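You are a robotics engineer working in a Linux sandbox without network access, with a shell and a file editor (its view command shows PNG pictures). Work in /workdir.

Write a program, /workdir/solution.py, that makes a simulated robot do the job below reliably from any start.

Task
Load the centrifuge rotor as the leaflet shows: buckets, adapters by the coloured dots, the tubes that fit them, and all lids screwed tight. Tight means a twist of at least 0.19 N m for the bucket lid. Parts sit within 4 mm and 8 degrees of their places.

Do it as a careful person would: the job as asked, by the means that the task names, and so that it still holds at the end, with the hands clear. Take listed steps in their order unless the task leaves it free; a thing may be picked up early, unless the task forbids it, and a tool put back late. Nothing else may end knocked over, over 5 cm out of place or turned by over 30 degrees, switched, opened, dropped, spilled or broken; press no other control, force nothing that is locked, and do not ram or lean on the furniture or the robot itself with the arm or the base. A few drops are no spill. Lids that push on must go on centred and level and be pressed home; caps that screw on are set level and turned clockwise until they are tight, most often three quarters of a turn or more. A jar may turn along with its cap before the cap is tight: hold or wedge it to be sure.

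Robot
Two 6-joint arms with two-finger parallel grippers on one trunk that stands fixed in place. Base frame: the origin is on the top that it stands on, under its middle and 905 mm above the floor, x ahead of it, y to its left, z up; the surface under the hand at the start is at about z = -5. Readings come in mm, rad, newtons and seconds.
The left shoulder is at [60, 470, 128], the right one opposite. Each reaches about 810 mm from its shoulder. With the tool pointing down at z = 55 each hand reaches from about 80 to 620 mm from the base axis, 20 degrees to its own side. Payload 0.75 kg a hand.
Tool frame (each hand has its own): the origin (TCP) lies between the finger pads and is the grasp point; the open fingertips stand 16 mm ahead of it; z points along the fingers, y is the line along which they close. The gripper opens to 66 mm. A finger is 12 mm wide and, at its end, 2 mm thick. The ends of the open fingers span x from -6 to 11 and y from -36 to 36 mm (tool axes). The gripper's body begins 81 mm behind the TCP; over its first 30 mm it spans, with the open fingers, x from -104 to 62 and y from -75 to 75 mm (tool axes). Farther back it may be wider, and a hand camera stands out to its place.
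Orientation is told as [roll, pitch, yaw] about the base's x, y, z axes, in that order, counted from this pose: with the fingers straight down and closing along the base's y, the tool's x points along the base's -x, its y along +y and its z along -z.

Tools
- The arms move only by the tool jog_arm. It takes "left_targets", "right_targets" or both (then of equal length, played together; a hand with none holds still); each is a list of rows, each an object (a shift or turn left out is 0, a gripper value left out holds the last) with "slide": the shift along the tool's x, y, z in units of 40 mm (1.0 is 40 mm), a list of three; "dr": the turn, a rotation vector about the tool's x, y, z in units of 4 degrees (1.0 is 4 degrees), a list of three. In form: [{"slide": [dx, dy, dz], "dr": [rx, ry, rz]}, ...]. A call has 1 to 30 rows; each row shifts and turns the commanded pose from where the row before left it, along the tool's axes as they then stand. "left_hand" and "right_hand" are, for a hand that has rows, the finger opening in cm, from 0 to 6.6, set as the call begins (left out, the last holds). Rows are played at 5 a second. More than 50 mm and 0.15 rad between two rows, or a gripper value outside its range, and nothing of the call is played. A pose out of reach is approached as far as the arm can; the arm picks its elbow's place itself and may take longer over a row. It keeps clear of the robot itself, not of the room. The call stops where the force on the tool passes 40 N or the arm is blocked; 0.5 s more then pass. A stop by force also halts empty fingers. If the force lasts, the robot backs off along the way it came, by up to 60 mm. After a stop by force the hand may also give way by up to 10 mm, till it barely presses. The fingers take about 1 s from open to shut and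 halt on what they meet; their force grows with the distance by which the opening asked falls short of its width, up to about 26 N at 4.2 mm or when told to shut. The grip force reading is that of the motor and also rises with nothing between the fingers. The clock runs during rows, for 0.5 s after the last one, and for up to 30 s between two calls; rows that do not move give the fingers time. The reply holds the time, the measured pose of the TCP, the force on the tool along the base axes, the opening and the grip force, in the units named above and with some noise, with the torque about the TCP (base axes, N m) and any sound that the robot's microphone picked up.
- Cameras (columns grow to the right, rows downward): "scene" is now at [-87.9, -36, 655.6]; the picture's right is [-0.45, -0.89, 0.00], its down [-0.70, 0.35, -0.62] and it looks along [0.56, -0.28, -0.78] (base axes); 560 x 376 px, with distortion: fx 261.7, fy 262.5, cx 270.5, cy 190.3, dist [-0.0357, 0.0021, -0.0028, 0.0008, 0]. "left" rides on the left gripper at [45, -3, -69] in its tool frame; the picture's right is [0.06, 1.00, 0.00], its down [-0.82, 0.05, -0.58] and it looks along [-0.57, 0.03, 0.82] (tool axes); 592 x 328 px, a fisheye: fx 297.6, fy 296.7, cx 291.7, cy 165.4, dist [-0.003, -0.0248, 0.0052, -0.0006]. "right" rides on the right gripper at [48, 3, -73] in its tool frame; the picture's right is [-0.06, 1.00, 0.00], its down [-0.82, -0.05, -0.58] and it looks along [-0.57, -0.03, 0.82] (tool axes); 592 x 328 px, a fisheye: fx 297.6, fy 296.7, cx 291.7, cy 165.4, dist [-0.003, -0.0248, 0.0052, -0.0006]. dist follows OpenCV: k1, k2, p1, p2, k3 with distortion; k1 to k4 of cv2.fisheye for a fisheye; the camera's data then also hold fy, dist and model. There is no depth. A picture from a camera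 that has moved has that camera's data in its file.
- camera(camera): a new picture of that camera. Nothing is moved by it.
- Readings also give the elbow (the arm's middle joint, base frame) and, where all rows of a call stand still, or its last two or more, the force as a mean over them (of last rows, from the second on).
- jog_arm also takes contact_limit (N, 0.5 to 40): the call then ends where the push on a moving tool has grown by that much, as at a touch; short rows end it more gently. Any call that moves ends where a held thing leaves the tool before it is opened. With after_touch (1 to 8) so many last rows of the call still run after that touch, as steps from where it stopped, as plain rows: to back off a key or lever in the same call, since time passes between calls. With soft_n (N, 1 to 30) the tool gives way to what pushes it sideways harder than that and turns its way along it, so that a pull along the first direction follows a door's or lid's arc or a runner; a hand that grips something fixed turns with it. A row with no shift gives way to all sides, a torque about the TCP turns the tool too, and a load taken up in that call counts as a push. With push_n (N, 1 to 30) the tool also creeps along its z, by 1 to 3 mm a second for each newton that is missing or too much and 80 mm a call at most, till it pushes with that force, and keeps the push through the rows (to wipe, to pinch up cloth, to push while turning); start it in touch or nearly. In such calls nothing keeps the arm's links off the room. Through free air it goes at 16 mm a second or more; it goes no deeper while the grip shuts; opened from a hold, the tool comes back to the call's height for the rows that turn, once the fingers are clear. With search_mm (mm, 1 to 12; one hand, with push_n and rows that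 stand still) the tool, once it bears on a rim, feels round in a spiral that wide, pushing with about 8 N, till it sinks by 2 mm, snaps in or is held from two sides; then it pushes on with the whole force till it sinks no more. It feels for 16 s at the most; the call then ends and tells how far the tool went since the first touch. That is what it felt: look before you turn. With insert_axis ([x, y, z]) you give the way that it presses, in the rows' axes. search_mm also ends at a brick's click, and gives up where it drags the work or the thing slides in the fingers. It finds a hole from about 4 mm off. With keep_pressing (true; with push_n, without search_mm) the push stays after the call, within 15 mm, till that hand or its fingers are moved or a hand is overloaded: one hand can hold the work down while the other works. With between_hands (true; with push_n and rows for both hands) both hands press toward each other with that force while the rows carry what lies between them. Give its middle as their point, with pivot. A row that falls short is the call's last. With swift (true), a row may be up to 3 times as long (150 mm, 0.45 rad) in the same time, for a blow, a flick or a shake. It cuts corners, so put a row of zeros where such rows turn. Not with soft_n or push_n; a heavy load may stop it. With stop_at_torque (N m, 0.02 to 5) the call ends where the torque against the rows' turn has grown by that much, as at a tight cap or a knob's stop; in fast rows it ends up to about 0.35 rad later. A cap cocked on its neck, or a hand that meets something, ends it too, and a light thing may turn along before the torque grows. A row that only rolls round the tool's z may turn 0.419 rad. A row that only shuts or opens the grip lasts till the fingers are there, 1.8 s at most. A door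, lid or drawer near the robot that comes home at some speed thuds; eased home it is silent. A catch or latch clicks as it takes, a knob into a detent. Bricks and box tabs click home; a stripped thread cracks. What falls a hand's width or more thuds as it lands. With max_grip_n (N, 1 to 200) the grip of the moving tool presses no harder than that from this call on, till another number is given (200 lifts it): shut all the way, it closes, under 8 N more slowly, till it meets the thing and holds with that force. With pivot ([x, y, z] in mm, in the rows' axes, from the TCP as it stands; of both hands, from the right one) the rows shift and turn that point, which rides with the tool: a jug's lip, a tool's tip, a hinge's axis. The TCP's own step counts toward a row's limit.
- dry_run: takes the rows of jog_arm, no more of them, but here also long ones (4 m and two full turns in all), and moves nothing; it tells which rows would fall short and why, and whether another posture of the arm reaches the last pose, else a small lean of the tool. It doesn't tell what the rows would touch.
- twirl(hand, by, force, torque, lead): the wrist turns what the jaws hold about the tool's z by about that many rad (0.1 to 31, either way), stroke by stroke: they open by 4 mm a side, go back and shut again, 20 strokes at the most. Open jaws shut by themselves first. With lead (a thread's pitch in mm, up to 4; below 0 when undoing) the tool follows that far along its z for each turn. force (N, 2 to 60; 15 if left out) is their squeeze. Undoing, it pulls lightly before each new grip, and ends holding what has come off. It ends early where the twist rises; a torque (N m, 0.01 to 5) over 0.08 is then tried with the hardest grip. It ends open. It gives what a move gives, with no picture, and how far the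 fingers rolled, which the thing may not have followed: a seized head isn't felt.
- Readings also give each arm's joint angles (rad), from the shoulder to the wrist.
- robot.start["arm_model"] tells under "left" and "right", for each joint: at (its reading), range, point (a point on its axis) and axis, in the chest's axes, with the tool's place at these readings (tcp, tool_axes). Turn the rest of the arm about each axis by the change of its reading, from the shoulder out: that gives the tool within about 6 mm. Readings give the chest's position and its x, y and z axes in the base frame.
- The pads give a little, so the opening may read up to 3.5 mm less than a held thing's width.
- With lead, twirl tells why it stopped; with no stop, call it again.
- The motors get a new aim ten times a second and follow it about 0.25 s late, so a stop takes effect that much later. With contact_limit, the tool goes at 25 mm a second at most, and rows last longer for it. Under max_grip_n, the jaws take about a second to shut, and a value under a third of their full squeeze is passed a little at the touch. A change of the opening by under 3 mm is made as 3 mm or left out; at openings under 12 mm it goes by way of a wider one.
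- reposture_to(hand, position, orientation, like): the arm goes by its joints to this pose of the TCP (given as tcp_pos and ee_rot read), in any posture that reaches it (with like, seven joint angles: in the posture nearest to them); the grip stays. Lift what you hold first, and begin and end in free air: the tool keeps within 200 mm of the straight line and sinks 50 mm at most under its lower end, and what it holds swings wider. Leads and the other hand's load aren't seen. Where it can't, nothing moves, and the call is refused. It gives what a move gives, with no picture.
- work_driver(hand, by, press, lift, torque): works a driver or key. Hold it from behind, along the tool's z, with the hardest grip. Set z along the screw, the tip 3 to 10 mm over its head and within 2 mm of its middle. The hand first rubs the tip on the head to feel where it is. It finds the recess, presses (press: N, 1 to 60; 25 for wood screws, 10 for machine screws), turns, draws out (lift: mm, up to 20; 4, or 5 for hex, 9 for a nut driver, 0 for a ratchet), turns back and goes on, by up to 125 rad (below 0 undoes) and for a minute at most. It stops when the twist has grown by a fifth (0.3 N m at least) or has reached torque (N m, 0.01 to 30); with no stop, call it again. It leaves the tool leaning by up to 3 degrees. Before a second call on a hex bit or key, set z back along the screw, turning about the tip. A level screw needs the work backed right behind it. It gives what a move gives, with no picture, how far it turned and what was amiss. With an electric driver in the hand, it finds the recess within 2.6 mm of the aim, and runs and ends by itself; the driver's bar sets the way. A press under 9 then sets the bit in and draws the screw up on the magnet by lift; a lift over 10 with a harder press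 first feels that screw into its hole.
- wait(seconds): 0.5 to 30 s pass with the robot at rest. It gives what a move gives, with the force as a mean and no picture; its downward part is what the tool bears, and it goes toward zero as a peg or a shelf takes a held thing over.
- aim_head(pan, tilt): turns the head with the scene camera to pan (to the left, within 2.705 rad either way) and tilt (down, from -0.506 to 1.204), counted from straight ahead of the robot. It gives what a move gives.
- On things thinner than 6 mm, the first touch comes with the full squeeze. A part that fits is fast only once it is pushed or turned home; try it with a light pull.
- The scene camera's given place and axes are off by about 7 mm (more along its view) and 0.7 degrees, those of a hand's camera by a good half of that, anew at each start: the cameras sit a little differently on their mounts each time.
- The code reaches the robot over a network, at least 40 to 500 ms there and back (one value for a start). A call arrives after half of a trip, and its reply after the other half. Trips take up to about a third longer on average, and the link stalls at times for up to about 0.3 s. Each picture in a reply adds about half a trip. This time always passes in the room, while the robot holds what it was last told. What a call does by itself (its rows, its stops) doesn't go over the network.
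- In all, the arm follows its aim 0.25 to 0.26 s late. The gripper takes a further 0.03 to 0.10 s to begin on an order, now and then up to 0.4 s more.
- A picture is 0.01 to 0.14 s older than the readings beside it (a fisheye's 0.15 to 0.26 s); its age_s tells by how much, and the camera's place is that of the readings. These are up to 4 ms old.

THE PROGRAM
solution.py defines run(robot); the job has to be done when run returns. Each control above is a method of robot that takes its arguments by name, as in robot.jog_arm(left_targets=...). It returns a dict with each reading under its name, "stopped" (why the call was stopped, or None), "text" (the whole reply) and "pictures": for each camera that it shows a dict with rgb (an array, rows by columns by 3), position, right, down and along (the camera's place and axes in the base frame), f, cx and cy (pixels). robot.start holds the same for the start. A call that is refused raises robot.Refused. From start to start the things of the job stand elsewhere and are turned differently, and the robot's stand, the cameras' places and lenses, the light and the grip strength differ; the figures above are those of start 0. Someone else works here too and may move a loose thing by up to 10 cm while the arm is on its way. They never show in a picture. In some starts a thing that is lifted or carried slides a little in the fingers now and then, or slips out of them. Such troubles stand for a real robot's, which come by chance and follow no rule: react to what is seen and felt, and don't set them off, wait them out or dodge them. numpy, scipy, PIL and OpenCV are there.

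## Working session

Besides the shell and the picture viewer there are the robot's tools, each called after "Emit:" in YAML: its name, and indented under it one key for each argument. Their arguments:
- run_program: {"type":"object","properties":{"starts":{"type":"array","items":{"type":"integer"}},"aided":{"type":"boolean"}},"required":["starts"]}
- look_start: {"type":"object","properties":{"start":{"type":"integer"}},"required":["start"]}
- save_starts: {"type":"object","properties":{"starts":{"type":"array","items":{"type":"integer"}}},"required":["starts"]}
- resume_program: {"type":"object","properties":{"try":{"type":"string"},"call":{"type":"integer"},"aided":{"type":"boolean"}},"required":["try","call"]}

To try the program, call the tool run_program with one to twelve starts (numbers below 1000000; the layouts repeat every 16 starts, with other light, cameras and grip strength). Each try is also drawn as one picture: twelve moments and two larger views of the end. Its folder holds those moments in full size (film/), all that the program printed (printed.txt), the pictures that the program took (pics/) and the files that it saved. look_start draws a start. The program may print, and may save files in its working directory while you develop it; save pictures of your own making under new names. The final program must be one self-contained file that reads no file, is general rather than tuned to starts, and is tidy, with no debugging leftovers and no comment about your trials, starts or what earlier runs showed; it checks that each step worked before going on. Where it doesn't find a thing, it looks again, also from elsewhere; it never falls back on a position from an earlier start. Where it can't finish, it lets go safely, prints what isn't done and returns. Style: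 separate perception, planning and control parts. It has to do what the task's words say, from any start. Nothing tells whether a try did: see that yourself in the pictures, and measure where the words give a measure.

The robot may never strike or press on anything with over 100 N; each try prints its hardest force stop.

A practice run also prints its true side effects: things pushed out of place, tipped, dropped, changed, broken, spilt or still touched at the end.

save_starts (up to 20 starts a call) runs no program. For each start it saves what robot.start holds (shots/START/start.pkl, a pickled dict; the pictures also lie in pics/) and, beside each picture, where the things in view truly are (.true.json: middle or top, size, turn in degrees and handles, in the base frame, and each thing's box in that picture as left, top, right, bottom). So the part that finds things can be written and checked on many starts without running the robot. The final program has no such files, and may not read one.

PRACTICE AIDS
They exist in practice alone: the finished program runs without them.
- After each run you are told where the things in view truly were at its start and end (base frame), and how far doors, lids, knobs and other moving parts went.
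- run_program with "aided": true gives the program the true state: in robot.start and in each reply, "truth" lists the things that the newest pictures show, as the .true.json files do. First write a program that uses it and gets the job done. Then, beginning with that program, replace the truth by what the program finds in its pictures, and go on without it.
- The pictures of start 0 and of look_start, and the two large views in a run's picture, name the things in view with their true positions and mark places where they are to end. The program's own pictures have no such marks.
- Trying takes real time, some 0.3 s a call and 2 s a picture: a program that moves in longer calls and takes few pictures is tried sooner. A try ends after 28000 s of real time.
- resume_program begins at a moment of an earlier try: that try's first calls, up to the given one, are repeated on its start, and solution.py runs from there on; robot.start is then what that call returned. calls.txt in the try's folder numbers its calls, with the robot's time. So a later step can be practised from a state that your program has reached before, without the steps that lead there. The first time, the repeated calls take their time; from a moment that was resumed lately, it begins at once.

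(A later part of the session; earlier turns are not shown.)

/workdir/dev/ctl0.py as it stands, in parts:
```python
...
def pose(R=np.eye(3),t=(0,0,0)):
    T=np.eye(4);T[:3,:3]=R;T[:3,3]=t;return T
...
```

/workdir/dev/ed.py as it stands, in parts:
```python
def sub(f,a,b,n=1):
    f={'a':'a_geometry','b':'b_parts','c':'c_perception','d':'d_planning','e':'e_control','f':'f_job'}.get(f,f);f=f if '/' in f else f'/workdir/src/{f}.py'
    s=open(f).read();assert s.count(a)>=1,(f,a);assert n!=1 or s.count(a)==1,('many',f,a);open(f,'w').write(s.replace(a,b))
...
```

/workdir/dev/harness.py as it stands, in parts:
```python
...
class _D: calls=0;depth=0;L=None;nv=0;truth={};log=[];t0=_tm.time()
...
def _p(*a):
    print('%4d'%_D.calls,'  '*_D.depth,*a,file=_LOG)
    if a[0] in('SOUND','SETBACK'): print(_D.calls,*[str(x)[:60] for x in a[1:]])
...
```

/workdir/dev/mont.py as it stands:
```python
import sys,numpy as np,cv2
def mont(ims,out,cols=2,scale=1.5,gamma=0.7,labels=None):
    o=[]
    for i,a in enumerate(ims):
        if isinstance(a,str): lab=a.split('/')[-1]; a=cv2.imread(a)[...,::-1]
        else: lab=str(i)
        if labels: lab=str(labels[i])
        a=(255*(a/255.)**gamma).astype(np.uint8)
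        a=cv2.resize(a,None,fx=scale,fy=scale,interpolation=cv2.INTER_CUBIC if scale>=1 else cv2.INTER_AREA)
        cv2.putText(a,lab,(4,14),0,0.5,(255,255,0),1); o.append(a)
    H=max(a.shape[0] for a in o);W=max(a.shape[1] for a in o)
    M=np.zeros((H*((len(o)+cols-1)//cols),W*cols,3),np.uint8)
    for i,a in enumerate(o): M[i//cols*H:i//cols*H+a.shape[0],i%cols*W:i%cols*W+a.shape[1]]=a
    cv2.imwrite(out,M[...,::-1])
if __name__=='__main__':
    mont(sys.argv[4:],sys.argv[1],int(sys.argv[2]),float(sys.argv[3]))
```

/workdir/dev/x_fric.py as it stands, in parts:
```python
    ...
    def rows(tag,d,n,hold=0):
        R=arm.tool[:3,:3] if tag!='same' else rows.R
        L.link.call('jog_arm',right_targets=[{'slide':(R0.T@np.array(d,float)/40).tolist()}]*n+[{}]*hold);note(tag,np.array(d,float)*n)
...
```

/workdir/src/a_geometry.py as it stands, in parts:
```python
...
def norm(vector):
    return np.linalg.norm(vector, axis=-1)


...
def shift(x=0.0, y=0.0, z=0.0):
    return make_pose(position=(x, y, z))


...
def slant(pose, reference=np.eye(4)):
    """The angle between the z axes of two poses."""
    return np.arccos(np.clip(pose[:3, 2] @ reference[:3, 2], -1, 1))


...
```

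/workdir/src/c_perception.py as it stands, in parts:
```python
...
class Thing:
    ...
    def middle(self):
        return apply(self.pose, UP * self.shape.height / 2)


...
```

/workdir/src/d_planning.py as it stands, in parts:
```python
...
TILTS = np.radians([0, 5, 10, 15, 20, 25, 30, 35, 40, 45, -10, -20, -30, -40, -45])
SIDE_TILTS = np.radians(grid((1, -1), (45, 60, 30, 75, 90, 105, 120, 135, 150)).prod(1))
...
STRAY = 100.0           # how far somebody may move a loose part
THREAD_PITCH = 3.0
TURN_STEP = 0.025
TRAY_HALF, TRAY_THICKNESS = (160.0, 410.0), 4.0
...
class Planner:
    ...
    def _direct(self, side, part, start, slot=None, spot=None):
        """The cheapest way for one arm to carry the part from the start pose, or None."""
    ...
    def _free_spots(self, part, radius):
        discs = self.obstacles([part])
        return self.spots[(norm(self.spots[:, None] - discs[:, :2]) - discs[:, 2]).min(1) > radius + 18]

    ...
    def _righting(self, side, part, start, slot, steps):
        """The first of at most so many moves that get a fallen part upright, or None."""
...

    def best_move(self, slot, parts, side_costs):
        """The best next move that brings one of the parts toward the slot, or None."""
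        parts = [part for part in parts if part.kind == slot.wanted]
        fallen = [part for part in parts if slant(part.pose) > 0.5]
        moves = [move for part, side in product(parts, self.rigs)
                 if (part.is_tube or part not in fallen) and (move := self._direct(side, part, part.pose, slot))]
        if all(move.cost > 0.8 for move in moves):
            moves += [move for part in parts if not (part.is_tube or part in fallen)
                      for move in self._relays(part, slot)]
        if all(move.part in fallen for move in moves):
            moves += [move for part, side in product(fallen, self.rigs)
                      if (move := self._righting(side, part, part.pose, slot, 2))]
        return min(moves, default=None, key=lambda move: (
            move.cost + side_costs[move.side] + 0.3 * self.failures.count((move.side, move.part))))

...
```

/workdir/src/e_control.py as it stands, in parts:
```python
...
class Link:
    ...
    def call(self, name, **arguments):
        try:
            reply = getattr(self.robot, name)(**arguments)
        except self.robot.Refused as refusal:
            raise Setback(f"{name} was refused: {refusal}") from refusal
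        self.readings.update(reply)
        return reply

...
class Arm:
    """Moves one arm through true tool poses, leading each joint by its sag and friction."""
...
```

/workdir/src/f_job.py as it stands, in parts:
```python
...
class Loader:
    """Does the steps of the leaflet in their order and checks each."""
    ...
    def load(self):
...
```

```bash
cd /workdir && cat dev/mockall.sh && cat mk.py && wc -l dev/mock*.py dev/harness.py && cat dev/harness.py
```

```text
#!/bin/bash
cd /workdir; export OMP_NUM_THREADS=1 OPENBLAS_NUM_THREADS=1
echo ${@:-0 1 2 3 4 5 6 7 8 10 11 12 13 14 15} | tr ' ' '\n' | xargs -P2 -I{} sh -c 'python3 dev/mock.py {} 2>&1 | grep -v "STOPPED torque" > /tmp/m{}.txt; (tail -6 /tmp/m{}.txt | grep -v -E "^calls|all four|left the tool|arm stopped"; grep "> take" /tmp/mock{}/trace.txt | sed -E "s/.*take (.)[a-z]+ (..)[a-z ]+ tilt (-?[0-9]+) cost [0-9.]+ slot (.|\[.*([01])\])$/\1:\2\3>\4/; s/\[.*([01])\]/T\1/" | tr "\n" " "; echo) > /tmp/mm{}.txt; cat /tmp/mm{}.txt'
"""mk.py final | dev [state.pkl] [extra.py]"""
import sys,glob,base64,zlib
src=''.join(open(f).read() for f in sorted(glob.glob('/workdir/src/[a-z]_*.py')))
if sys.argv[1]=='dev':
    st=[a for a in sys.argv[2:] if a.endswith('.pkl')]
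    src+='\n_STATE=%r\n'%(base64.b64encode(zlib.compress(open(st[0],'rb').read())) if st else None)+open('/workdir/dev/harness.py').read()+''.join(open(a).read() for a in sys.argv[2:] if a.endswith('.py'))
compile(src,'solution.py','exec');open('/workdir/solution.py','w').write(src);print(len(src.split('\n')),'lines')
   92 dev/mock.py
   88 dev/harness.py
  180 total


# ---------------- development harness (not part of the final program)
import pickle as _pk, sys as _sys, types as _ty, time as _tm, base64 as _b64, zlib as _zl, os as _os, functools as _ft, traceback as _tb
np.set_printoptions(precision=1,suppress=True,linewidth=220)
_m=_ty.ModuleType('sol');_sys.modules['sol']=_m
for _k,_v in list(globals().items()):
    if isinstance(_v,type) and _v.__module__==Shape.__module__ and _k!='Shape': _v.__module__='sol';setattr(_m,_k,_v)
Shape.__module__='sol';_m.Shape=Shape
_NAME={'bucket':'rotor bucket','lid':'bucket lid','blue adapter':'tube adapter','yellow adapter':'tube adapter','wide tube':'wide culture tube','slim tube':'slim culture tube'}
class _D: calls=0;depth=0;L=None;nv=0;truth={};log=[];t0=_tm.time()
_LOG=open('trace.txt','w',buffering=1)
def _p(*a):
    print('%4d'%_D.calls,'  '*_D.depth,*a,file=_LOG)
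    if a[0] in('SOUND','SETBACK'): print(_D.calls,*[str(x)[:60] for x in a[1:]])
def _true(t):
    T=[x for x in _D.L.link.readings.get('truth',[]) if x['name']==_NAME.get(t.kind)]
    if not T: return ''
    x=min(T,key=lambda x:norm(t.middle-x['centre']))
    return 'est-true %s tilt %.1f/%s yaw %.0f'%(t.middle-x['centre'],np.degrees(slant(t.pose)),x['tilt'],(np.degrees(bearing(t.pose[:,0]))-x['yaw']+90)%180-90 if t.kind=='bucket' else x['yaw'])
_call=Link.call
def _c(self,name,**k):
    r=_call(self,name,**k);_D.calls+=1
    _D.log.append((_D.calls,name,k,{a:b for a,b in r.items() if a!='pictures'}))
    if r.get('stopped'): _p('STOPPED',r['stopped'][11:18],r['stopped'].split(':')[1][:50] if ':' in r['stopped'] else r['stopped'])
    if 'left the tool' in str(r.get('stopped')) and 'truth' in r and _D.L.active.load:
        t=_D.L.active.load;_p('SOUND','DROP',t.kind,'from',t.middle,'hand x',_D.L.active.tool[:2,0])
    for l in r['text'].split('\n'):
        if 'sound' in l or 'heard' in l: _p('SOUND',l)
    return r
Link.call=_c
Link.__getstate__=lambda s:dict(readings={k:v for k,v in s.readings.items() if k!='pictures'})
_vi=View.__init__
def _v(self,picture,rig,reading,opening=None): _vi(self,picture,rig,reading,opening);self.args=(picture,rig,reading,opening)
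View.__init__=_v
_ob=World.observe
def _o(self,view,sought=()):
    _D.nv+=1;_os.makedirs('obs',exist_ok=True);_pk.dump((self,view.args,list(sought),_D.L.link.readings.get('truth')),open('obs/%03d.pkl'%_D.nv,'wb'))
    b={t:t.pose for t in sought};m=_ob(self,view,sought)
    _p('obs %d'%_D.nv,' '.join('%s%s %.2f'%(t.kind[:2],'*'*(t in sought),x) for t,x in m.items()),'sag',view.rig.values[18:21])
    for t in sought: d=offset(t.pose,b[t]);_p('   ',t.kind,'moved',d[:3],np.degrees(d[3:]),'at',t.pose[:3,3],_true(t))
    return m
World.observe=_o
_rc=World.reconsider
def _r(self,view,things,motions):
    b=things[-1].pose;r=_rc(self,view,things,motions)
    if b is not things[-1].pose: d=offset(things[-1].pose,b);_p('NOTE','reconsidered',things[-1].kind,d[:3],np.degrees(d[3:]))
    return r
World.reconsider=_r
_se=World.search
def _s(self,view,kind,spots,attitudes):
    _D.nv+=1;_os.makedirs('obs',exist_ok=True);_pk.dump((self,view.args,[],_D.L.link.readings.get('truth')),open('obs/%03d.pkl'%_D.nv,'wb'))
    P=_se(self,view,kind,spots,attitudes);_p('obs %d search'%_D.nv,kind,spots.mean(0),*['%s ax %s'%(apply(p,UP*SHAPES[kind].height/2),p[:3,2]) for p in P[:4]]);return P
World.search=_s
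_at=Arm.attempt
def _a(self,poses,**k):
    r=_at(self,poses,**k);e=offset(self.tool,poses[-1]);_D.log.append((_D.calls,'ctl',self.side,[self.rig.joints(p) for p in poses],self.joints,self.drag))
    _p('go',self.side[0],len(poses),self.tool[:3,3],'err',e[:3],np.degrees(e[3:]),'q6 %.0f'%np.degrees(self.joints[5]),'F',self.reading('wrist_force'),'Tz %.2f w %.1f'%(self.twist,self.opening),*(('foot %.1f'%self.load.pose[2,3],_true(self.load)) if self.load else ()));return r
Arm.attempt=_a
def _trace(name):
    f=getattr(Loader,name)
    def g(self,*a,**k):
        _D.L=self;mv=[x for x in a if isinstance(x,Move)]
        if name=='advance':
            _os.makedirs('state',exist_ok=True);_pk.dump((self,_D.calls),open('state/%04d.pkl'%_D.calls,'wb'))
        _p('>',name,*(['%s %s tilt %.0f cost %.2f slot %s'%(m.side,m.part.kind,np.degrees(m.tilt),m.cost,m.slot.quarter if m.slot else (m.spot[:2,3].round().tolist()+[round(float(m.spot[2,2]))])) for m in mv] if name=='take' else []),*([x.kind for x in a if isinstance(x,Thing)]),*(['t=%.0f wall %.0f'%(self.link.readings['time'],_tm.time()-_D.t0)] if name=='advance' else []));_D.depth+=1
        try:
            r=f(self,*a,**k)
            if name=='screw': _p('turned %.0f'%np.degrees(a[1].turned),a[1].tight)
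            if name=='inspect_slot':
                for t in a[1].parts: _p('slot',t.kind,(inverse(a[1].frame)@t.pose)[:3,3],_true(t))
            return r
        except (Setback,Unfinished) as e:
            if not hasattr(e,'told'): e.told=1;_p('SETBACK',e)
            raise
        finally: _D.depth-=1
    setattr(Loader,name,g)
for _n in 'prepare survey calibrate advance take insert set_down screw tighten line_up inspect_slot recover find_again find_in_slot find_on_bench find_rotor straighten withdraw'.split():
    if hasattr(Loader,_n): _trace(_n)
_run=run
def run(robot):
    if _STATE:
        def init(self,robot):
            L,_D.calls=_pk.loads(_zl.decompress(_b64.b64decode(_STATE)));self.__dict__.update(L.__dict__);self.link.robot=robot;_D.L=self
        Loader.__init__=init;Loader.prepare=lambda s:None
    try: _run(robot)
    except Exception: print(_tb.format_exc())
    finally: _pk.dump(_D.log,open('log.pkl','wb'));print('calls',_D.calls,'wall',round(_tm.time()-_D.t0))
```

```bash
cd /workdir && cat dev/mock.py; ls shots; ls runs | tail -15
```

```text
"""mock.py START... : kinematic stand-in for the robot, with perfect perception; runs solution.py (dev build)"""
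import sys,os,pickle,json,glob,time
import numpy as np
def one(tag):
    start,*events=tag.split('_');start=int(start)
    d=f'/tmp/mock{tag}';os.system('rm -rf '+d);os.makedirs(d,exist_ok=True);os.chdir(d)
    import types;M=types.ModuleType('solm');sys.modules['solm']=M;G=M.__dict__
    exec(compile(open('/workdir/solution.py').read(),'solution.py','exec'),G);globals().update({k:v for k,v in G.items() if not k.startswith('__')})
    st=pickle.load(open(f'/workdir/shots/{start}/start.pkl','rb'));rng=np.random.default_rng(start)
    cache=f'/tmp/mocktruth{start}.pkl'
    if not os.path.exists(cache):
        T=json.load(open(glob.glob(f'/workdir/shots/{start}/pics/*scene*.true.json')[0]));T=T if isinstance(T,list) else T['things']
        b=[t for t in T if t['name']=='rotor bucket'];yaw=np.radians(b[0]['yaw']);yaw=(yaw+np.pi/4)%(np.pi/2)-np.pi/4
        LAY=[('bucket',0,170),('bucket',90,170),('bucket',0,270),('bucket',90,270),('lid',-90,170),('lid',-90,265),('lid',-45,360),('lid',45,360),('blue adapter',-61,-165),('yellow adapter',29,-165),('blue adapter',29,-245),('yellow adapter',-61,-245),('wide tube',-93,-335),('slim tube',-31,-335),('slim tube',31,-335),('wide tube',93,-335)]
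        P=np.array([t['centre'][:2] for t in T if t['name'] in('rotor bucket','bucket lid','tube adapter')]);L=np.array([(rot_z(yaw)@[u,v,0])[:2] for _,u,v in LAY])
        c=min((P[0]-l for l in L),key=lambda c:norm(P[:,None]-(L+c)).min(1).sum())
        pickle.dump([('rotor',make_pose(rot_z(yaw+np.pi/4),(*c,0)))]+[(k,make_pose(rot_z(yaw),(*(c+l),4*k.endswith('tube')))) for (k,_,_),l in zip(LAY,L)],open(cache,'wb'))
    class B: pass
    bodies=[]
    for k,p in pickle.load(open(cache,'rb')): b=B();b.kind,b.pose,b.turn=k,p,0;bodies.append(b)
    rotor=bodies[0]
    def floor(b,pose):
        if slant(pose)>0.5: return -1e9
        z=4*b.kind.endswith('tube')
        if norm(pose[:2,3]-rotor.pose[:2,3])<90: z={'bucket':12,'lid':85.5-3*b.turn/2/np.pi}.get(b.kind,16 if 'adapter' in b.kind else 22)
        return z
    class R:
        class Refused(Exception): pass
        def __init__(s):
            s.start=st;s.r={k:v for k,v in st.items() if k not in('pictures','truth')};s.q={};s.C={};s.held={};s.t=0;s.n=0
            for h in SHOULDERS:
                s.q[h]=backward(shift(*-SHOULDERS[h])@make_pose(Rotation.from_euler('xyz',st[h+'_ee_rot']).as_matrix()@DOWN,st[h+'_tcp_pos']));s.C[h]=forward(command_for(s.q[h],0));s.held[h]=None
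        def tool(s,h): return shift(*SHOULDERS[h])@forward(s.q[h])
        def reply(s,stopped=None):
            s.n+=1
            for h in SHOULDERS:
                if events and s.held[h] and s.held[h][0].kind.startswith(events[0][:2]) and s.held[h][0].pose[2,3]>70:
                    b=s.held[h][0];s.held[h]=None;s.r[h+'_grip_width']=0;stopped='stopped in row 1: the held thing left the tool';e=events.pop(0);rg=np.random.default_rng(int(e[3:] or 0))
                    while 1:
                        p=b.pose[:2,3]+rg.normal(size=2)*70
                        if 130<p[0]<rotor.pose[0,3]+130 and all(norm(p-o.pose[:2,3])>SHAPES[o.kind].radius+SHAPES[b.kind].height/2+5+20*o.kind.endswith('tube') for o in bodies if o is not b): break
                    b.pose=rested(b.kind,shift(*p)@spin(rg.uniform(0,7))@{'s':np.eye(4),'u':make_pose(DOWN),'l':LYING}[e[2]]@shift(z=-SHAPES[b.kind].height/2))
            for h in SHOULDERS:
                T=s.tool(h);s.r[h+'_tcp_pos']=T[:3,3].round(1);s.r[h+'_ee_rot']=Rotation.from_matrix(T[:3,:3]@DOWN).as_euler('xyz').round(3)
            s.r.update(time=s.t,stopped=stopped,text='');return dict(s.r)
        def camera(s,camera): s.n+=1;return dict(pictures={camera:st['pictures'][camera]},text='',stopped=None)
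        def aim_head(s,pan,tilt): return s.reply()
        def wait(s,seconds): return s.reply()
        def jog_arm(s,**k):
            h='left' if 'left_targets' in k else 'right';rows=k[h+'_targets'];assert 1<=len(rows)<=30;json.dumps(k);s.t+=.7+.2*len(rows);stop=None
            if h+'_hand' in k:
                w=k[h+'_hand']*10;assert 0<=w<=66.01;b=s.held[h] and s.held[h][0]
                if b and w>HANDLING[b.kind].width:
                    s.held[h]=None
                    b.pose=make_pose(rot_z(bearing(b.pose[:,0])),(*b.pose[:2,3],floor(b,b.pose))) if slant(b.pose)<.5 else rested(b.kind,b.pose)
                elif not b:
                    for b in bodies[1:]:
                        p=apply(inverse(b.pose)@s.tool(h),[2,0,9])
                        if w<HANDLING[b.kind].width and norm(p[:2])<9 and 0<p[2]<SHAPES[b.kind].height and (not s.held[h] or HANDLING[b.kind].width>HANDLING[s.held[h][0].kind].width): s.held[h]=(b,inverse(s.tool(h))@b.pose)
                s.r[h+'_grip_width']=HANDLING[s.held[h][0].kind].width if s.held[h] else w
            tq=0
            for r in rows:
                step=np.r_[np.array(r.get('slide',[0,0,0]))*40,np.radians(np.array(r.get('dr',[0,0,0]))*4)]
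                if norm(step[:3])>50 or norm(step[3:])>.15: raise s.Refused('row too long')
                s.C[h]=s.C[h]@nudged(np.eye(4),step);sag,band=joint_give(s.q[h]);c=backward(s.C[h])+sag
                s.q[h]=np.clip(s.q[h],c-band*1.05,c+band*1.05)
                if s.held[h]:
                    b,rel=s.held[h];p=s.tool(h)@rel
                    if b.kind=='lid' and floor(b,p)>50 and p[2,3]<floor(b,p)+1.5: b.turn=min(b.turn-offset(p,b.pose)[5],9.45)
                    if p[2,3]<floor(b,p): s.q[h]=backward(shift(z=floor(b,p)-p[2,3])@forward(s.q[h]));p=s.tool(h)@rel
                    b.pose=p;tq0=s.r[h+'_wrist_torque'][2];tq=max(b.turn-8.85,0)*.8+.04
                    if tq-tq0>k.get('stop_at_torque',9): stop='torque';s.C[h]=forward(s.q[h]);break
            s.r[h+'_wrist_torque']=[0,0,tq];return s.reply(stop)
    robot=R()
    def vinit(self,picture,rig,reading,opening=None): self.rig,self.reading=rig,reading
    def observe(self,view,sought=()):
        out={}
        for t in self.things:
            if t.lost: continue
            b=min((b for b in bodies if b.kind==t.kind),key=lambda b:norm(b.pose[:3,3]-t.pose[:3,3]));ok=norm(b.pose[:3,3]-t.pose[:3,3])<20 and slant(b.pose,t.pose)<.4
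            out[t]=.9 if ok else .05
            if ok: t.misses=0;t.pose=b.pose if t.kind in('rotor',) or (t.kind=='bucket' and t.pose[:3,0]@b.pose[:3,0]>0) else b.pose@spin(np.pi if t.kind=='bucket' else bearing((inverse(b.pose)@t.pose)[:,0]))
            elif not(t.held or t.seated): t.misses+=.7
        return out
    def search(self,view,kind,spots,attitudes): return [b.pose for b in bodies if b.kind==kind and norm(spots-b.pose[:2,3]).min()<30 and not any(t.kind==kind and not t.lost and norm(t.pose[:3,3]-b.pose[:3,3])<15 for t in self.things)]
    View.__init__=vinit;World.observe=observe;World.search=search;View.blank=World.aim_pins=World.reconsider=lambda *a:None
    class NP: dump=staticmethod(lambda o,f:'state' in f.name and pickle.dump(o,f))
    G['_pk']=NP
    t0=time.time();G['run'](robot)
    print('start',tag,'robot s %.0f'%robot.t,'cpu %.0f'%(time.time()-t0),'in rotor',sum(norm(b.pose[:2,3]-rotor.pose[:2,3])<90 for b in bodies[1:]),'turns',[round(float(b.turn),2) for b in bodies if b.kind=='lid'])
if __name__=='__main__':
    for s in sys.argv[1:]: one(s)
0
1
10
11
12
13
14
15
16
17
18
19
2
20
21
22
23
24
26
27
28
29
3
30
31
32
33
37
38
4
42
5
6
7
8
016_start5
016_start6
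016_start8
017_start21
017_start25
017_start26
017_start28
017_start30
017_start31
017_start33
017_start35
017_start36
017_start38
017_start39
017_start40
```

```bash
cd /workdir && python3 mk.py dev && time dev/mockall.sh
```

```text
2081 lines
start 0 robot s 903 cpu 19 in rotor 16 turns [9.27, 9.27, 9.25, 9.27]
r:bu0>2 r:bu0>0 r:bu0>1 r:bu10>3 r:bl0>0 r:bl0>2 r:ye0>3 r:ye0>1 r:wi0>0 r:wi0>2 r:sl0>3 r:sl0>1 r:li0>3 r:li0>0 r:li10>1 l:li0>T1 r:li0>2 
start 1 robot s 992 cpu 25 in rotor 16 turns [9.27, 9.27, 9.27, 9.27]
r:bu0>2 r:bu0>0 r:bu10>1 l:bu0>T1 r:bu0>3 r:bl0>2 r:bl0>0 r:ye0>1 r:ye0>3 r:wi0>2 r:wi0>0 r:sl0>1 r:sl0>3 r:li0>0 r:li0>3 l:li0>T1 r:li0>2 l:li0>T1 r:li0>1 
start 3 robot s 865 cpu 14 in rotor 16 turns [9.27, 9.25, 9.25, 9.27]
r:bu0>2 r:bu0>0 r:bu0>1 r:bu0>3 r:ye0>3 r:bl0>0 r:bl0>2 r:ye0>1 r:sl0>3 r:wi0>0 r:wi0>2 r:sl0>1 r:li0>2 r:li0>0 r:li0>3 r:li0>1 
start 2 robot s 1000 cpu 22 in rotor 16 turns [9.27, 9.27, 9.27, 9.27]
r:bu0>2 r:bu0>0 r:bu0>1 l:bu0>T1 r:bu0>3 r:ye0>3 r:bl0>0 r:bl0>2 r:ye0>1 r:sl0>3 r:sl0>1 r:wi0>0 r:wi0>2 r:li0>1 r:li0>2 l:li0>T1 r:li0>3 l:li0>T1 r:li0>0 
start 4 robot s 908 cpu 17 in rotor 16 turns [9.27, 9.27, 9.27, 9.27]
r:bu0>2 r:bu0>0 r:bu0>1 r:bu5>3 r:ye0>1 r:ye0>3 r:bl0>0 r:bl0>2 r:wi0>0 r:wi0>2 r:sl0>1 r:sl0>3 r:li0>0 r:li0>3 r:li0>2 l:li0>T1 r:li0>1 
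start 6 robot s 992 cpu 15 in rotor 16 turns [9.27, 9.25, 9.27, 9.27]
l:bu5>3 l:bu0>2 l:bu0>0 l:bu0>1 r:ye0>T1 l:bl15>0 r:ye10>3 r:ye0>T1 l:ye0>1 r:bl0>2 r:wi35>0 r:sl30>1 r:sl15>3 r:wi10>2 l:li10>3 l:li0>2 l:li0>0 l:li0>1 
start 5 robot s 1058 cpu 38 in rotor 16 turns [9.26, 9.27, 9.27, 9.27]
r:bu25>T1 r:bu10>0 l:bu0>T1 r:bu20>3 l:bu25>2 l:bu0>1 r:bl15>0 r:bl0>2 r:ye0>1 r:ye0>3 r:wi20>0 r:sl10>1 r:sl5>3 r:wi0>2 r:li15>0 l:li0>T1 l:li5>1 r:li0>2 l:li0>T1 r:li0>3 
start 7 robot s 909 cpu 18 in rotor 16 turns [9.27, 9.27, 9.25, 9.27]
r:bu0>2 r:bu0>0 r:bu0>1 r:bu10>3 r:bl0>0 r:bl0>2 r:ye0>1 r:ye0>3 r:wi0>0 r:wi0>2 r:sl0>1 r:sl0>3 r:li0>3 r:li0>0 r:li10>2 l:li0>T1 r:li0>1 
start 10 robot s 921 cpu 12 in rotor 16 turns [9.27, 9.27, 9.25, 9.27]
l:bu5>3 l:bu0>2 l:bu0>0 l:bu0>1 r:ye15>1 l:bl15>0 r:ye0>3 r:bl0>2 r:wi25>0 r:sl25>1 r:sl10>3 r:wi0>2 l:li10>3 l:li0>2 l:li0>0 l:li0>1 
start 8 robot s 1045 cpu 27 in rotor 16 turns [9.25, 9.27, 9.27, 9.25]
r:bu20>3 l:bu0>T1 r:bu15>2 l:bu10>0 l:bu0>1 r:bl10>0 r:ye0>1 r:ye0>3 r:bl0>2 r:wi15>0 r:sl5>1 r:wi0>2 r:sl0>3 r:li10>0 l:li0>T1 r:li0>2 l:li0>T1 r:li0>3 l:li5>1 
start 11 robot s 904 cpu 18 in rotor 16 turns [9.25, 9.25, 9.25, 9.27]
r:bu0>2 r:bu0>0 r:bu0>1 r:bu10>3 r:bl0>0 r:bl0>2 r:ye0>3 r:ye0>1 r:wi0>0 r:wi0>2 r:sl0>3 r:sl0>1 r:li0>3 r:li0>0 r:li10>1 l:li0>T1 r:li0>2 
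start 12 robot s 901 cpu 19 in rotor 16 turns [9.27, 9.27, 9.25, 9.27]
r:bu0>2 r:bu0>0 r:bu0>1 r:bu15>3 r:bl0>2 r:ye0>1 r:ye0>3 r:bl0>0 r:wi0>2 r:wi0>0 r:sl0>1 r:sl0>3 r:li0>2 r:li0>1 r:li10>0 l:li0>T1 r:li0>3 
start 13 robot s 867 cpu 16 in rotor 16 turns [9.27, 9.27, 9.27, 9.27]
r:bu0>2 r:bu0>0 r:bu0>1 r:bu0>3 r:ye0>1 r:ye0>3 r:bl0>0 r:bl0>2 r:sl0>1 r:sl0>3 r:wi0>0 r:wi0>2 r:li0>3 r:li0>0 r:li0>1 r:li0>2 
start 14 robot s 950 cpu 22 in rotor 16 turns [9.27, 9.27, 9.27, 9.27]
r:bu0>2 r:bu0>1 r:bu0>0 r:bu15>3 r:ye0>1 r:bl0>2 r:bl0>0 r:ye0>3 r:wi0>2 r:wi0>0 r:sl0>1 r:sl0>3 r:li0>3 r:li0>0 l:li0>T1 r:li0>2 l:li0>T1 r:li0>1 
start 15 robot s 943 cpu 23 in rotor 16 turns [9.27, 9.27, 9.27, 9.27]
r:bu0>2 r:bu0>0 r:bu0>1 r:bu15>3 r:ye0>3 r:bl0>2 r:bl0>0 r:ye0>1 r:sl0>3 r:sl0>1 r:wi0>2 r:wi0>0 r:li0>1 r:li0>2 l:li0>T1 r:li0>3 l:li0>T1 r:li0>0 
real	2m41.804s
user	5m6.204s
sys	0m1.002s
```

```bash
cd /workdir && time dev/mockall.sh 0_bul_bll_sll_liu 3_buu_yeu_wil_lil 1_bul1_yel1_wil1_lil1 6_bul2_blu2_sll2_liu2 5_buu3_yel3_sll3_lil3 10_bul4_blu4_wil4_liu4 8_bus_bls_lis 13_liu5_lil6_liu7 4_wil1_sll2_wil3 7_buu8_bul9
```

```text
145 no part for the next step can be brought to the rotor
Not done, because no part for the next step can be brought to the rotor: place 1 lacks its blue adapter, wide tube, lid; place 2 lacks its yellow adapter, slim tube, lid; place 3 lacks its blue adapter, wide tube, lid; place 4 lacks its bucket, yellow adapter, slim tube, lid
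start 0_bul_bll_sll_liu robot s 255 cpu 9 in rotor 3 turns [0.0, 0.0, 0.0, 0.0]
r:bu0>2 r:bu0>2 r:bu0>0 r:bu10>1 
145 no part for the next step can be brought to the rotor
Not done, because no part for the next step can be brought to the rotor: place 1 lacks its blue adapter, wide tube, lid; place 2 lacks its yellow adapter, slim tube, lid; place 3 lacks its blue adapter, wide tube, lid; place 4 lacks its bucket, yellow adapter, slim tube, lid
start 3_buu_yeu_wil_lil robot s 258 cpu 13 in rotor 3 turns [0.0, 0.0, 0.0, 0.0]
r:bu0>2 r:bu0>2 r:bu0>0 r:bu0>1 
149 no part for the next step can be brought to the rotor
Not done, because no part for the next step can be brought to the rotor: place 1 lacks its blue adapter, wide tube, lid; place 2 lacks its bucket, yellow adapter, slim tube, lid; place 3 lacks its blue adapter, wide tube, lid; place 4 lacks its yellow adapter, slim tube, lid
start 6_bul2_blu2_sll2_liu2 robot s 275 cpu 5 in rotor 3 turns [0.0, 0.0, 0.0, 0.0]
l:bu5>3 l:bu5>3 l:bu0>2 l:bu0>0 
167 no part for the next step can be brought to the rotor
Not done, because no part for the next step can be brought to the rotor: place 1 lacks its blue adapter, wide tube, lid; place 2 lacks its yellow adapter, slim tube, lid; place 3 lacks its blue adapter, wide tube, lid; place 4 lacks its bucket, yellow adapter, slim tube, lid
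start 1_bul1_yel1_wil1_lil1 robot s 297 cpu 13 in rotor 3 turns [0.0, 0.0, 0.0, 0.0]
r:bu0>2 r:bu0>0 r:bu10>2 l:bu0>T1 r:bu0>1 
149 no part for the next step can be brought to the rotor
Not done, because no part for the next step can be brought to the rotor: place 1 lacks its blue adapter, wide tube, lid; place 2 lacks its bucket, yellow adapter, slim tube, lid; place 3 lacks its blue adapter, wide tube, lid; place 4 lacks its yellow adapter, slim tube, lid
start 10_bul4_blu4_wil4_liu4 robot s 276 cpu 6 in rotor 3 turns [0.0, 0.0, 0.0, 0.0]
l:bu5>3 l:bu5>3 l:bu0>2 l:bu0>0 
start 8_bus_bls_lis robot s 1218 cpu 30 in rotor 16 turns [9.25, 9.27, 9.27, 9.27]
r:bu20>3 r:bu0>2 l:bu0>T1 r:bu15>3 l:bu10>0 l:bu0>1 r:bl10>0 l:bl0>T1 r:bl10>0 r:bl15>2 r:ye0>1 r:ye0>3 r:wi15>0 r:sl5>1 r:wi0>2 r:sl0>3 r:li10>0 l:li15>0 l:li0>T1 r:li0>2 l:li0>T1 r:li0>3 l:li5>1 
start 5_buu3_yel3_sll3_lil3 robot s 1453 cpu 58 in rotor 16 turns [9.27, 9.27, 9.25, 9.27]
r:bu25>T1 r:bu10>0 l:bu30>T1 l:bu10>0 r:bu0>3 l:bu30>T1 l:bu-120>T0 l:bu75>T1 r:bu0>2 l:bu0>1 r:bl10>0 r:bl0>2 r:ye0>1 r:ye75>T1 r:ye0>1 r:ye0>3 r:wi15>0 r:sl10>1 r:sl-90>3 r:sl10>1 r:wi0>2 r:li15>0 l:li90>T0 l:li45>T1 l:li15>0 l:li0>T1 l:li5>1 r:li0>2 l:li0>T1 r:li0>3 
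343 no part for the next step can be brought to the rotor
Not done, because no part for the next step can be brought to the rotor: place 1 lacks its lid; place 2 lacks its lid; place 3 lacks its wide tube, lid; place 4 lacks its lid
start 4_wil1_sll2_wil3 robot s 564 cpu 10 in rotor 11 turns [0.0, 0.0, 0.0, 0.0]
r:bu0>2 r:bu0>0 r:bu0>1 r:bu5>3 r:ye0>1 r:ye0>3 r:bl0>0 r:bl0>2 r:wi0>0 r:wi0>0 r:sl0>1 r:sl-75>1 r:sl0>3 
548 no part for the next step can be brought to the rotor
Not done, because no part for the next step can be brought to the rotor: place 3 lacks its lid
start 13_liu5_lil6_liu7 robot s 964 cpu 49 in rotor 15 turns [0.0, 9.27, 9.27, 9.27]
r:bu0>2 r:bu0>0 r:bu0>1 r:bu0>3 r:ye0>1 r:ye0>3 r:bl0>0 r:bl0>2 r:sl0>1 r:sl0>3 r:wi0>0 r:wi0>2 r:li0>3 r:li-120>T0 r:li0>3 r:li-120>T0 r:li60>T1 r:li0>3 r:li0>0 r:li0>1 
207 no part for the next step can be brought to the rotor
Not done, because no part for the next step can be brought to the rotor: place 1 lacks its blue adapter, wide tube, lid; place 2 lacks its bucket, yellow adapter, slim tube, lid; place 3 lacks its blue adapter, wide tube, lid; place 4 lacks its yellow adapter, slim tube, lid
start 7_buu8_bul9 robot s 355 cpu 24 in rotor 3 turns [0.0, 0.0, 0.0, 0.0]
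r:bu0>2 r:bu0>2 r:bu0>2 r:bu10>0 r:bu105>T0 r:bu60>T1 r:bu0>3 
real	1m51.516s
user	3m38.200s
sys	0m0.764s
```

```bash
cd /workdir && cat dev/t_right.py; cat dev/ed.py; cat dev/lib.py | head -40
```

```text
"""coverage of the righting planner over random fallen poses"""
import os;os.environ['OMP_NUM_THREADS']=os.environ['OPENBLAS_NUM_THREADS']='1'
exec(open('/workdir/dev/lib.py').read())
def one(seed):
    rg=np.random.default_rng(seed);st=[0,3,5,6][seed%4];F=sorted(glob.glob(f'/tmp/mock{st}/state/*'))
    while 1:
        L,_=pickle.load(open(F[rg.integers(len(F))],'rb'));P=L.planner;lv=min(len(s.parts) for s in L.slots)
        if lv<4: break
    S=[s for s in L.slots if len(s.parts)==lv];part=rg.choice([t for t in L.world.things if not t.seated and t.kind in[s.wanted for s in S]]);part.astray=True
    att='u' if rg.random()<.2 and not part.is_tube else 'l';c=part.middle[:2]+(L.rotor.middle[:2]-part.middle[:2])*rg.random()*.7
    while 1:
        p=c+rg.normal(size=2)*60;part.pose=rested(part.kind,shift(*p)@spin(rg.uniform(0,7))@{'u':make_pose(DOWN),'l':LYING}[att]@shift(z=-part.shape.height/2))
        d=P.obstacles([part]);pts=apply(part.pose,part_points(part));uv=apply(inverse(P.tray),pts)
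        if (norm(np.r_[pts,[part.middle]][:,None,:2]-d[:,:2])-d[:,2]).min()>1 and (abs(uv[:,:2])<TRAY_HALF).all(): break
    out='%d %s %s uv %s d %.0f:'%(st,part.kind,att,apply(inverse(P.tray),part.middle)[:2].round(),min(norm(part.middle[:2]-s[:2]) for s in SHOULDERS.values()));t0=time.time()
    for _ in range(5):
        ms=[m for s in S if (m:=P.best_move(s,[part],dict(left=0,right=0)))]
        if not ms:
            ok=[(sd[0],round(np.degrees(t))) for sd in P.rigs for t in TILTS if np.isfinite(P._heading_costs(sd,part.kind,part.pose,t,60,d)).any()]
            ok2=[(sd[0],round(np.degrees(t))) for sd in P.rigs for t in TILTS if np.isfinite(P._heading_costs(sd,part.kind,part.pose,t,60,d[:1])).any()]
            return 0,out+' takes %s free %s gap %.0f'%(' '.join('%s%d'%x for x in ok),len(ok2),(norm(pts[:,None,:2]-d[:,:2])-d[:,2]).min())
        m=max(ms,key=lambda m:m.cost);out+=' %s%.0f>%s'%(m.side[0],np.degrees(m.tilt),'slot' if m.slot else 'up' if m.spot[2,2]>.5 else 'lie')
        if m.slot or m.spot[2,2]>.5: return 1,out+' %.0fs'%(time.time()-t0)
        part.pose=m.spot@spin(m.put-m.take)
    return 0,out+' LOOP'
if __name__=='__main__':
    from multiprocessing import Pool
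    with Pool(2) as p: R=p.map(one,range(int(sys.argv[1])),1)
    print(sum(r[0] for r in R),'of',len(R));print('\n'.join(r[1] for r in R if not r[0]))
    import collections;print(collections.Counter(r[1].split()[1][:2]+r[1].split(' uv')[0][-2:]+''.join(x[1:] for x in r[1].split(':')[1].split()[:-1]).replace('-','') for r in R if r[0]).most_common(),max(float(r[1].split()[-1][:-1]) for r in R if r[0]))
def sub(f,a,b,n=1):
    f={'a':'a_geometry','b':'b_parts','c':'c_perception','d':'d_planning','e':'e_control','f':'f_job'}.get(f,f);f=f if '/' in f else f'/workdir/src/{f}.py'
    s=open(f).read();assert s.count(a)>=1,(f,a);assert n!=1 or s.count(a)==1,('many',f,a);open(f,'w').write(s.replace(a,b))
def cut(f,a,b,new):
    """replace from the start of a up to (not including) b"""
    f={'a':'a_geometry','b':'b_parts','c':'c_perception','d':'d_planning','e':'e_control','f':'f_job'}.get(f,f);f=f if '/' in f else f'/workdir/src/{f}.py'
    s=open(f).read();i=s.index(a);j=s.index(b,i+1) if b else len(s);open(f,'w').write(s[:i]+new+s[j:])
import glob,pickle,sys,time,json
for _f in sorted(glob.glob('/workdir/src/[a-z]_*.py')): exec(compile(open(_f).read(),_f,'exec'))
sys.path.insert(0,'/workdir/dev')
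from mont import mont
np.set_printoptions(precision=2,suppress=True,linewidth=220)
def given(p):
    u,_,v=np.linalg.svd(np.array([p['right'],p['down'],p['along']]).T);return make_pose(u@v,p['position'])
def readtool(r,h): return make_pose(Rotation.from_euler('xyz',r[h+'_ee_rot']).as_matrix()@DOWN,r[h+'_tcp_pos'])
def overlay(view,world,scale=1.6,gamma=.7):
    a=cv2.resize((255*(np.clip(view.image,0,255)/255.)**gamma).astype(np.uint8),None,fx=scale,fy=scale,interpolation=cv2.INTER_CUBIC)
    s=world._in_camera(view,np.zeros(len(world.covariance)))
    for t,o in world._outlines(view,s,world.things).items():
        for p in o.pixels: cv2.circle(a,tuple(np.round(((p+.5)*scale-.5)*16).astype(int).tolist()),10,(255,0,0),-1,cv2.LINE_AA,4)
    return a
def truth_of(s):
    T=json.load(open(glob.glob(f'/workdir/shots/{s}/pics/*scene*.true.json')[0]));return T if isinstance(T,list) else T.get('things',T)
NAME={'bucket':'rotor bucket','lid':'bucket lid','blue adapter':'tube adapter','yellow adapter':'tube adapter','wide tube':'wide culture tube','slim tube':'slim culture tube'}
def survey0(w,v):
    out=''
    for kind,n in WANTED.items():
        spots=grid(np.arange(150,520,8),np.arange(-520,520,8)) if kind=='rotor' else spots_around(w.things[0].middle,220,460,4)
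        P=w.search(v,kind,spots,STANDING);out+=' %s %d'%(kind[:4],len(P)) if len(P)!=n else ''
        for p in P[:n]: t=w.add(kind,p);w.loosen_resting(t,20)
    return out
import types as _ty
_m=_ty.ModuleType('sol');_m.__dict__.update({k:v for k,v in globals().items() if isinstance(v,type)});sys.modules['sol']=_m
def load_obs(run,n):
    w,args,sought,truth=pickle.load(open(f'/workdir/runs/{run}/obs/%03d.pkl'%n,'rb'))
    for t in w.things:
        t.shape=SHAPES[t.kind];t.is_tube=t.kind.endswith('tube')
        if not hasattr(t,'sunk'): t.sunk=0 if t.held else HANDLING[t.kind].mouth if t.seated else 36*t.is_tube
    return w,View(*args),sought,truth
def plain(view,scale=1.6,gamma=.7): return cv2.resize((255*(np.clip(view.image,0,255)/255.)**gamma).astype(np.uint8),None,fx=scale,fy=scale,interpolation=cv2.INTER_CUBIC)
def save(a,name='/tmp/o.png'): cv2.imwrite(name,a[...,::-1])
def hits(view,world,things,scale=3,gamma=.7):
    a=plain(view,scale,gamma);s=world._in_camera(view,np.zeros(len(world.covariance)))
    for t,o in world._outlines(view,s,things).items():
        d,w=view.nearest_edges(o,2)
        for p,dd,ww in zip(o.pixels,d,w):
            k=ww*(abs(dd)<1.3);cv2.circle(a,tuple(np.round(((p+.5)*scale-.5)*16).astype(int).tolist()),22,(int(255*(1-k)),int(255*k),int(255*(ww<.5))),-1,cv2.LINE_AA,4)
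```

```bash
cd /workdir && rm -rf src_v4 && cp -r src src_v4 && python3 - <<'E'
exec(open('dev/ed.py').read())
sub('d','''    def best_move(self, slot, parts, side_costs):''','''    def _clearing(self, part):
        """Moves that set a neighbour aside, to make room for the hand about a fallen part."""
        for other, side in product(self.world.things[1:], self.rigs):
            distance = norm(other.middle - part.middle)
            if distance < ELBOW_ROOM and slant(other.pose) < 0.5 and not (other.seated or other.is_tube):
                spots = self._free_spots(other, other.shape.radius)
                spots = spots[norm(spots - part.middle[:2]) > ELBOW_ROOM + 15]
                for spot in spots[np.argsort(abs(norm(spots - self.rigs[side].shoulder[:2]) - 400))[:2]]:
                    move = self._direct(side, other, other.pose, spot=shift(*spot))
                    if move:
                        move.cost += distance / 20
                        yield move

    def best_move(self, slot, parts, side_costs):''')
sub('d','''                      if (move := self._righting(side, part, part.pose, slot, 2))]
''','''                      if (move := self._righting(side, part, part.pose, slot, 2))]
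        moves = moves or [move for part in fallen for move in self._clearing(part)]
''')
sub('d','''THREAD_PITCH = 3.0
''','''ELBOW_ROOM = 150.0
THREAD_PITCH = 3.0
''')
sub('/workdir/dev/t_right.py','for _ in range(5):','for _ in range(9):')
sub('/workdir/dev/t_right.py','for t in TILTS','for t in SIDE_TILTS',0)
sub('/workdir/dev/t_right.py','''        m=max(ms,key=lambda m:m.cost);out''','''        m=max(ms,key=lambda m:m.cost)
        if m.part is not part: out+=' cC';m.part.pose=m.spot;continue
        out''')
E
python3 mk.py dev; time python3 dev/t_right.py 100
```

```text
2096 lines
88 of 100
5 lid l uv [-92. 134.] d 428: takes  free 17 gap 30
0 lid l uv [ 34. 143.] d 459: takes  free 8 gap 7
3 slim tube l uv [  67. -129.] d 353: takes  free 1 gap 25
5 bucket l uv [ 56. 123.] d 508: cC takes  free 11 gap 1
3 yellow adapter l uv [  71. -138.] d 357: cC takes  free 9 gap 38
3 lid l uv [-100.   90.] d 266: takes  free 7 gap 6
5 bucket l uv [ 69. 144.] d 498: cC cC takes  free 10 gap 27
5 blue adapter l uv [ -78. -143.] d 336: cC cC cC takes r120 r-120 r135 r-135 r150 free 15 gap 4
6 slim tube l uv [  38. -264.] d 347: takes  free 8 gap 20
3 bucket l uv [ 70. 133.] d 425: cC takes  free 11 gap 2
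3 lid l uv [-21. 137.] d 355: takes  free 15 gap 9
0 slim tube l uv [  17. -268.] d 296: takes  free 6 gap 15
[('li l60>up', 9), ('li l45>up', 9), ('li u120>lie45>up', 5), ('li l90>lie45>up', 4), ('li l60>lie45>up', 3), ('sl l105>lie75>slot', 3), ('wi l75>slot', 2), ('li l105>lie60>up', 2), ('li u135>lie60>up', 2), ('li l75>lie45>up', 2), ('bu lCC60>up', 2), ('wi l105>lie90>slot', 2), ('bu l105>lie75>up', 2), ('wi l90>up', 2), ('bu lC75>up', 2), ('sl l60>slot', 2), ('li l105>lie45>up', 2), ('bu lC105>lie75>up', 2), ('bu l90>lie75>up', 1), ('wi l45>slot', 1), ('wi l105>lie75>slot', 1), ('bu lC105>lie60>up', 1), ('sl l120>lie60>slot', 1), ('bu lC45>up', 1), ('bu l105>lie60>up', 1), ('li l60>lie60>up', 1), ('bu lCCC120>lie75>up', 1), ('li l135>lie60>up', 1), ('sl l105>lie90>slot', 1), ('bu lC90>lie45>up', 1), ('bu lC75>lieC60>up', 1), ('ye lC105>lie45>up', 1), ('li lC60>up', 1), ('bl lC105>lie45>up', 1), ('li l75>lie60>up', 1), ('ye u120>lie60>up', 1), ('bu uC135>lie90>up', 1), ('sl l105>lie90>up', 1), ('sl l90>up', 1), ('bu l105>lie45>up', 1), ('sl l45>slot', 1), ('li l120>lie60>up', 1), ('bu uCC135>lie75>up', 1), ('li u135>lie45>up', 1), ('sl l90>slot', 1), ('bu lC75>lie60>up', 1), ('sl l120>lie90>up', 1), ('ye l60>up', 1), ('sl l75>up', 1)] 26.0
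real	2m18.335s
user	4m20.593s
sys	0m0.809s
```

```bash
cd /workdir && python3 - <<'E'
import pickle,numpy as np
plan={0:'bu ye wi li',2:'bu bl sl li',3:'bu bu bl li',6:'bl sl li',7:'ye wi li',8:'bl ye sl',10:'wi sl li',11:'sl wi li',12:'wi li li',13:'li li',14:'li li',15:'sl li'}
tab={}
for s,p in plan.items():
    st=pickle.load(open(f'shots/{s}/start.pkl','rb'));tab[s]=(np.r_[st['left_tcp_pos'],st['right_tcp_pos'],st['pictures']['scene']['position']].round(1).tolist(),p)
open('dev/x_drop.py','w').write('''
_TAB=%r
_run1=run
def run(robot):
    key=np.r_[robot.start['left_tcp_pos'],robot.start['right_tcp_pos'],robot.start['pictures']['scene']['position']]
    s=min(_TAB,key=lambda s:norm(key-_TAB[s][0]));_D.ev=_TAB[s][1].split();_D.rg=np.random.default_rng(s);_D.arm=False;_run1(robot)
_tv=Loader.travel
def _t(self,arm,goal,opening=None):
    _D.arm=bool(arm.load and _D.ev and arm.load.kind.startswith(_D.ev[0]) and not arm.load.astray and not hasattr(arm.load,'dropped'))
    try: return _tv(self,arm,goal,opening)
    finally: _D.arm=False
Loader.travel=_t
_jg=Arm._jog
def _j(self,rows,**o):
    if not _D.arm: return _jg(self,rows,**o)
    _D.arm=False;_D.ev.pop(0);self.load.dropped=1;n=int(_D.rg.uniform(.15,.7)*len(rows))+1
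    _jg(self,rows[:n],**o);self.link.call('jog_arm',**{self.side+'_targets':[{}],self.side+'_hand':6.6});self.link.call('wait',seconds=1)
    self.link.call('jog_arm',**{self.side+'_targets':[{}],self.side+'_hand':0});_p('SOUND','DEVDROP',self.load.kind,self.load.pose[:3,3],self.opening)
    self.link.call('jog_arm',**{self.side+'_targets':[{'slide':[0,0,-.01]}],'contact_limit':.5})
    return 'stopped in row 1: the held thing left the tool'
Arm._jog=_j
'''%tab)
E
grep -n "left the tool" -B3 -A6 runs/017_start35/trace.txt | cut -c1-220 | head -40; python3 - <<'E'
import pickle
L=pickle.load(open('/workdir/runs/017_start35/log.pkl','rb'))
for i,e in enumerate(L):
    if e[1]=='jog_arm' and 'left the tool' in str(e[3].get('stopped')): print(e[3]['text'][:900])
E
```

```text
164- 124          bucket moved [-0.1 -0.3  0. ] [-0.  -0.  -0.2] at [ 311.2 -164.6    0.1] est-true [ 0.1  4.4 -3.9] tilt 0.0/0 yaw -0
165- 124      obs 51 ro 0.95 bu 0.81 li 0.83 li 0.80 sag [-0.1 -0.1 -0.1]
166- 125      go r 7 [ 312.8 -162.8   76.2] err [0.4 0.4 1.1] [-0.   0.1 -0.4] q6 -1 F [0.7 1.  4.5] Tz 0.01 w 65.9
167: 127      STOPPED row 6 (  the held thing left the tool; the commanded pose 
168- 127      SOUND DROP bucket from [ 311.3 -164.8   39.1] hand x [-0.6 -0.8]
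169- 127      go r 4 [ 312.7 -162.7  101.5] err [-0.2 -0.1  0.7] [-0.1  0.1 -0. ] q6 -1 F [-1.2 -0.8 -0.1] Tz -0.03 w 0.0 foot 25.8 est-true [ 0.   5.1 21.8] tilt 0.1/0 yaw -0
170: 127      SETBACK the right arm stopped: stopped in row 6 (right hand): the held thing left the tool; the commanded pose is now the measured one
171- 127  > recover
172- 129    go r 6 [ 313.2 -162.2  153.6] err [0.4 0.5 7.1] [ 0.9 -0.8  0. ] q6 -1 F [ 2.  -0.1 -7.3] Tz 0.04 w 0.0
173- 129  > advance t=244 wall 253
174- 130    obs 52 ro 0.77 bl 0.88 bl 0.93 ye 0.95 ye 0.90 bu 0.29 bu 0.82 bu 0.94 bu 0.95 li 0.82 li 0.82 li 0.77 li 0.70 sag []
175- 130    > find_again bucket
176- 131      go r 17 [ 241.7 -415.4  296.3] err [ 0.2 -1.6  1.3] [ 0.1 -0.2 -0.3] q6 -0 F [8.3 3.5 5.6] Tz 0.02 w 0.0
time: 241.4
left_tcp_pos: [212.4, 585.2, 299.6]
left_ee_rot: [-0.057, 0.007, 0.688]
left_wrist_force: [-0.5, -0.2, 1.1]
left_mean force: [-4.13, -4.85, -6.01]
left_wrist_torque: [-0.06, 0.02, -0.02]
left_grip_width: 65.9
left_grasp_force: 0.1
left_joint angles: [-0.707, -0.517, 0.0, 1.815, 0.059, 1.852, -0.003]
left_elbow: [-13.0, 407.0, 418.0]
right_tcp_pos: [313.8, -168.9, 106.0]
right_ee_rot: [-0.005, 0.014, 0.887]
right_wrist_force: [-1.2, -0.8, -0.1]
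right_mean force: [1.58, 1.57, -7.31]
right_wrist_torque: [0.15, -0.11, -0.03]
right_grip_width: 0.0
right_grasp_force: 13.5
right_joint angles: [0.873, 0.192, 0.0, 1.737, -0.005, 1.227, -0.012]
right_elbow: [133.9, -381.2, 411.0]
right joints allow a turn about the tool's z of: [2.967, -2.967]
chest position: [-0.1, 0.0, 127.9]
chest axes: [[1.0, 0.0, 0.0], [0.0, 1.0, 0.0], [0.0, 0.0, 1.0]]
head pan, tilt: [-0.71, 1.002]
stopped in row
```

```bash
cd /workdir && sed -i "/contact_limit/d" dev/x_drop.py && python3 mk.py dev dev/x_drop.py && timeout 250 python3 dev/mock.py 0 | tail -12
```

```text
2116 lines
65 DEVDROP bucket [ 325.9 -196.9   88.1] 0.0
65 the right arm stopped: stopped in row 1: the held thing left
214 DEVDROP yellow adapter [ 282.5 -482.6  101.1] 0.0
214 the right arm stopped: stopped in row 1: the held thing left
279 DEVDROP wide tube [ 423.5 -513.1   73.6] 0.0
279 the right arm stopped: stopped in row 1: the held thing left
386 DEVDROP lid [ 221.3 -103.7   74.7] 0.0
386 the right arm stopped: stopped in row 1: the held thing left
The rotor is loaded and all four lids are tight.
calls 589 wall 21
start 0 robot s 1024 cpu 21 in rotor 16 turns [9.27, 9.27, 9.25, 9.27]
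```

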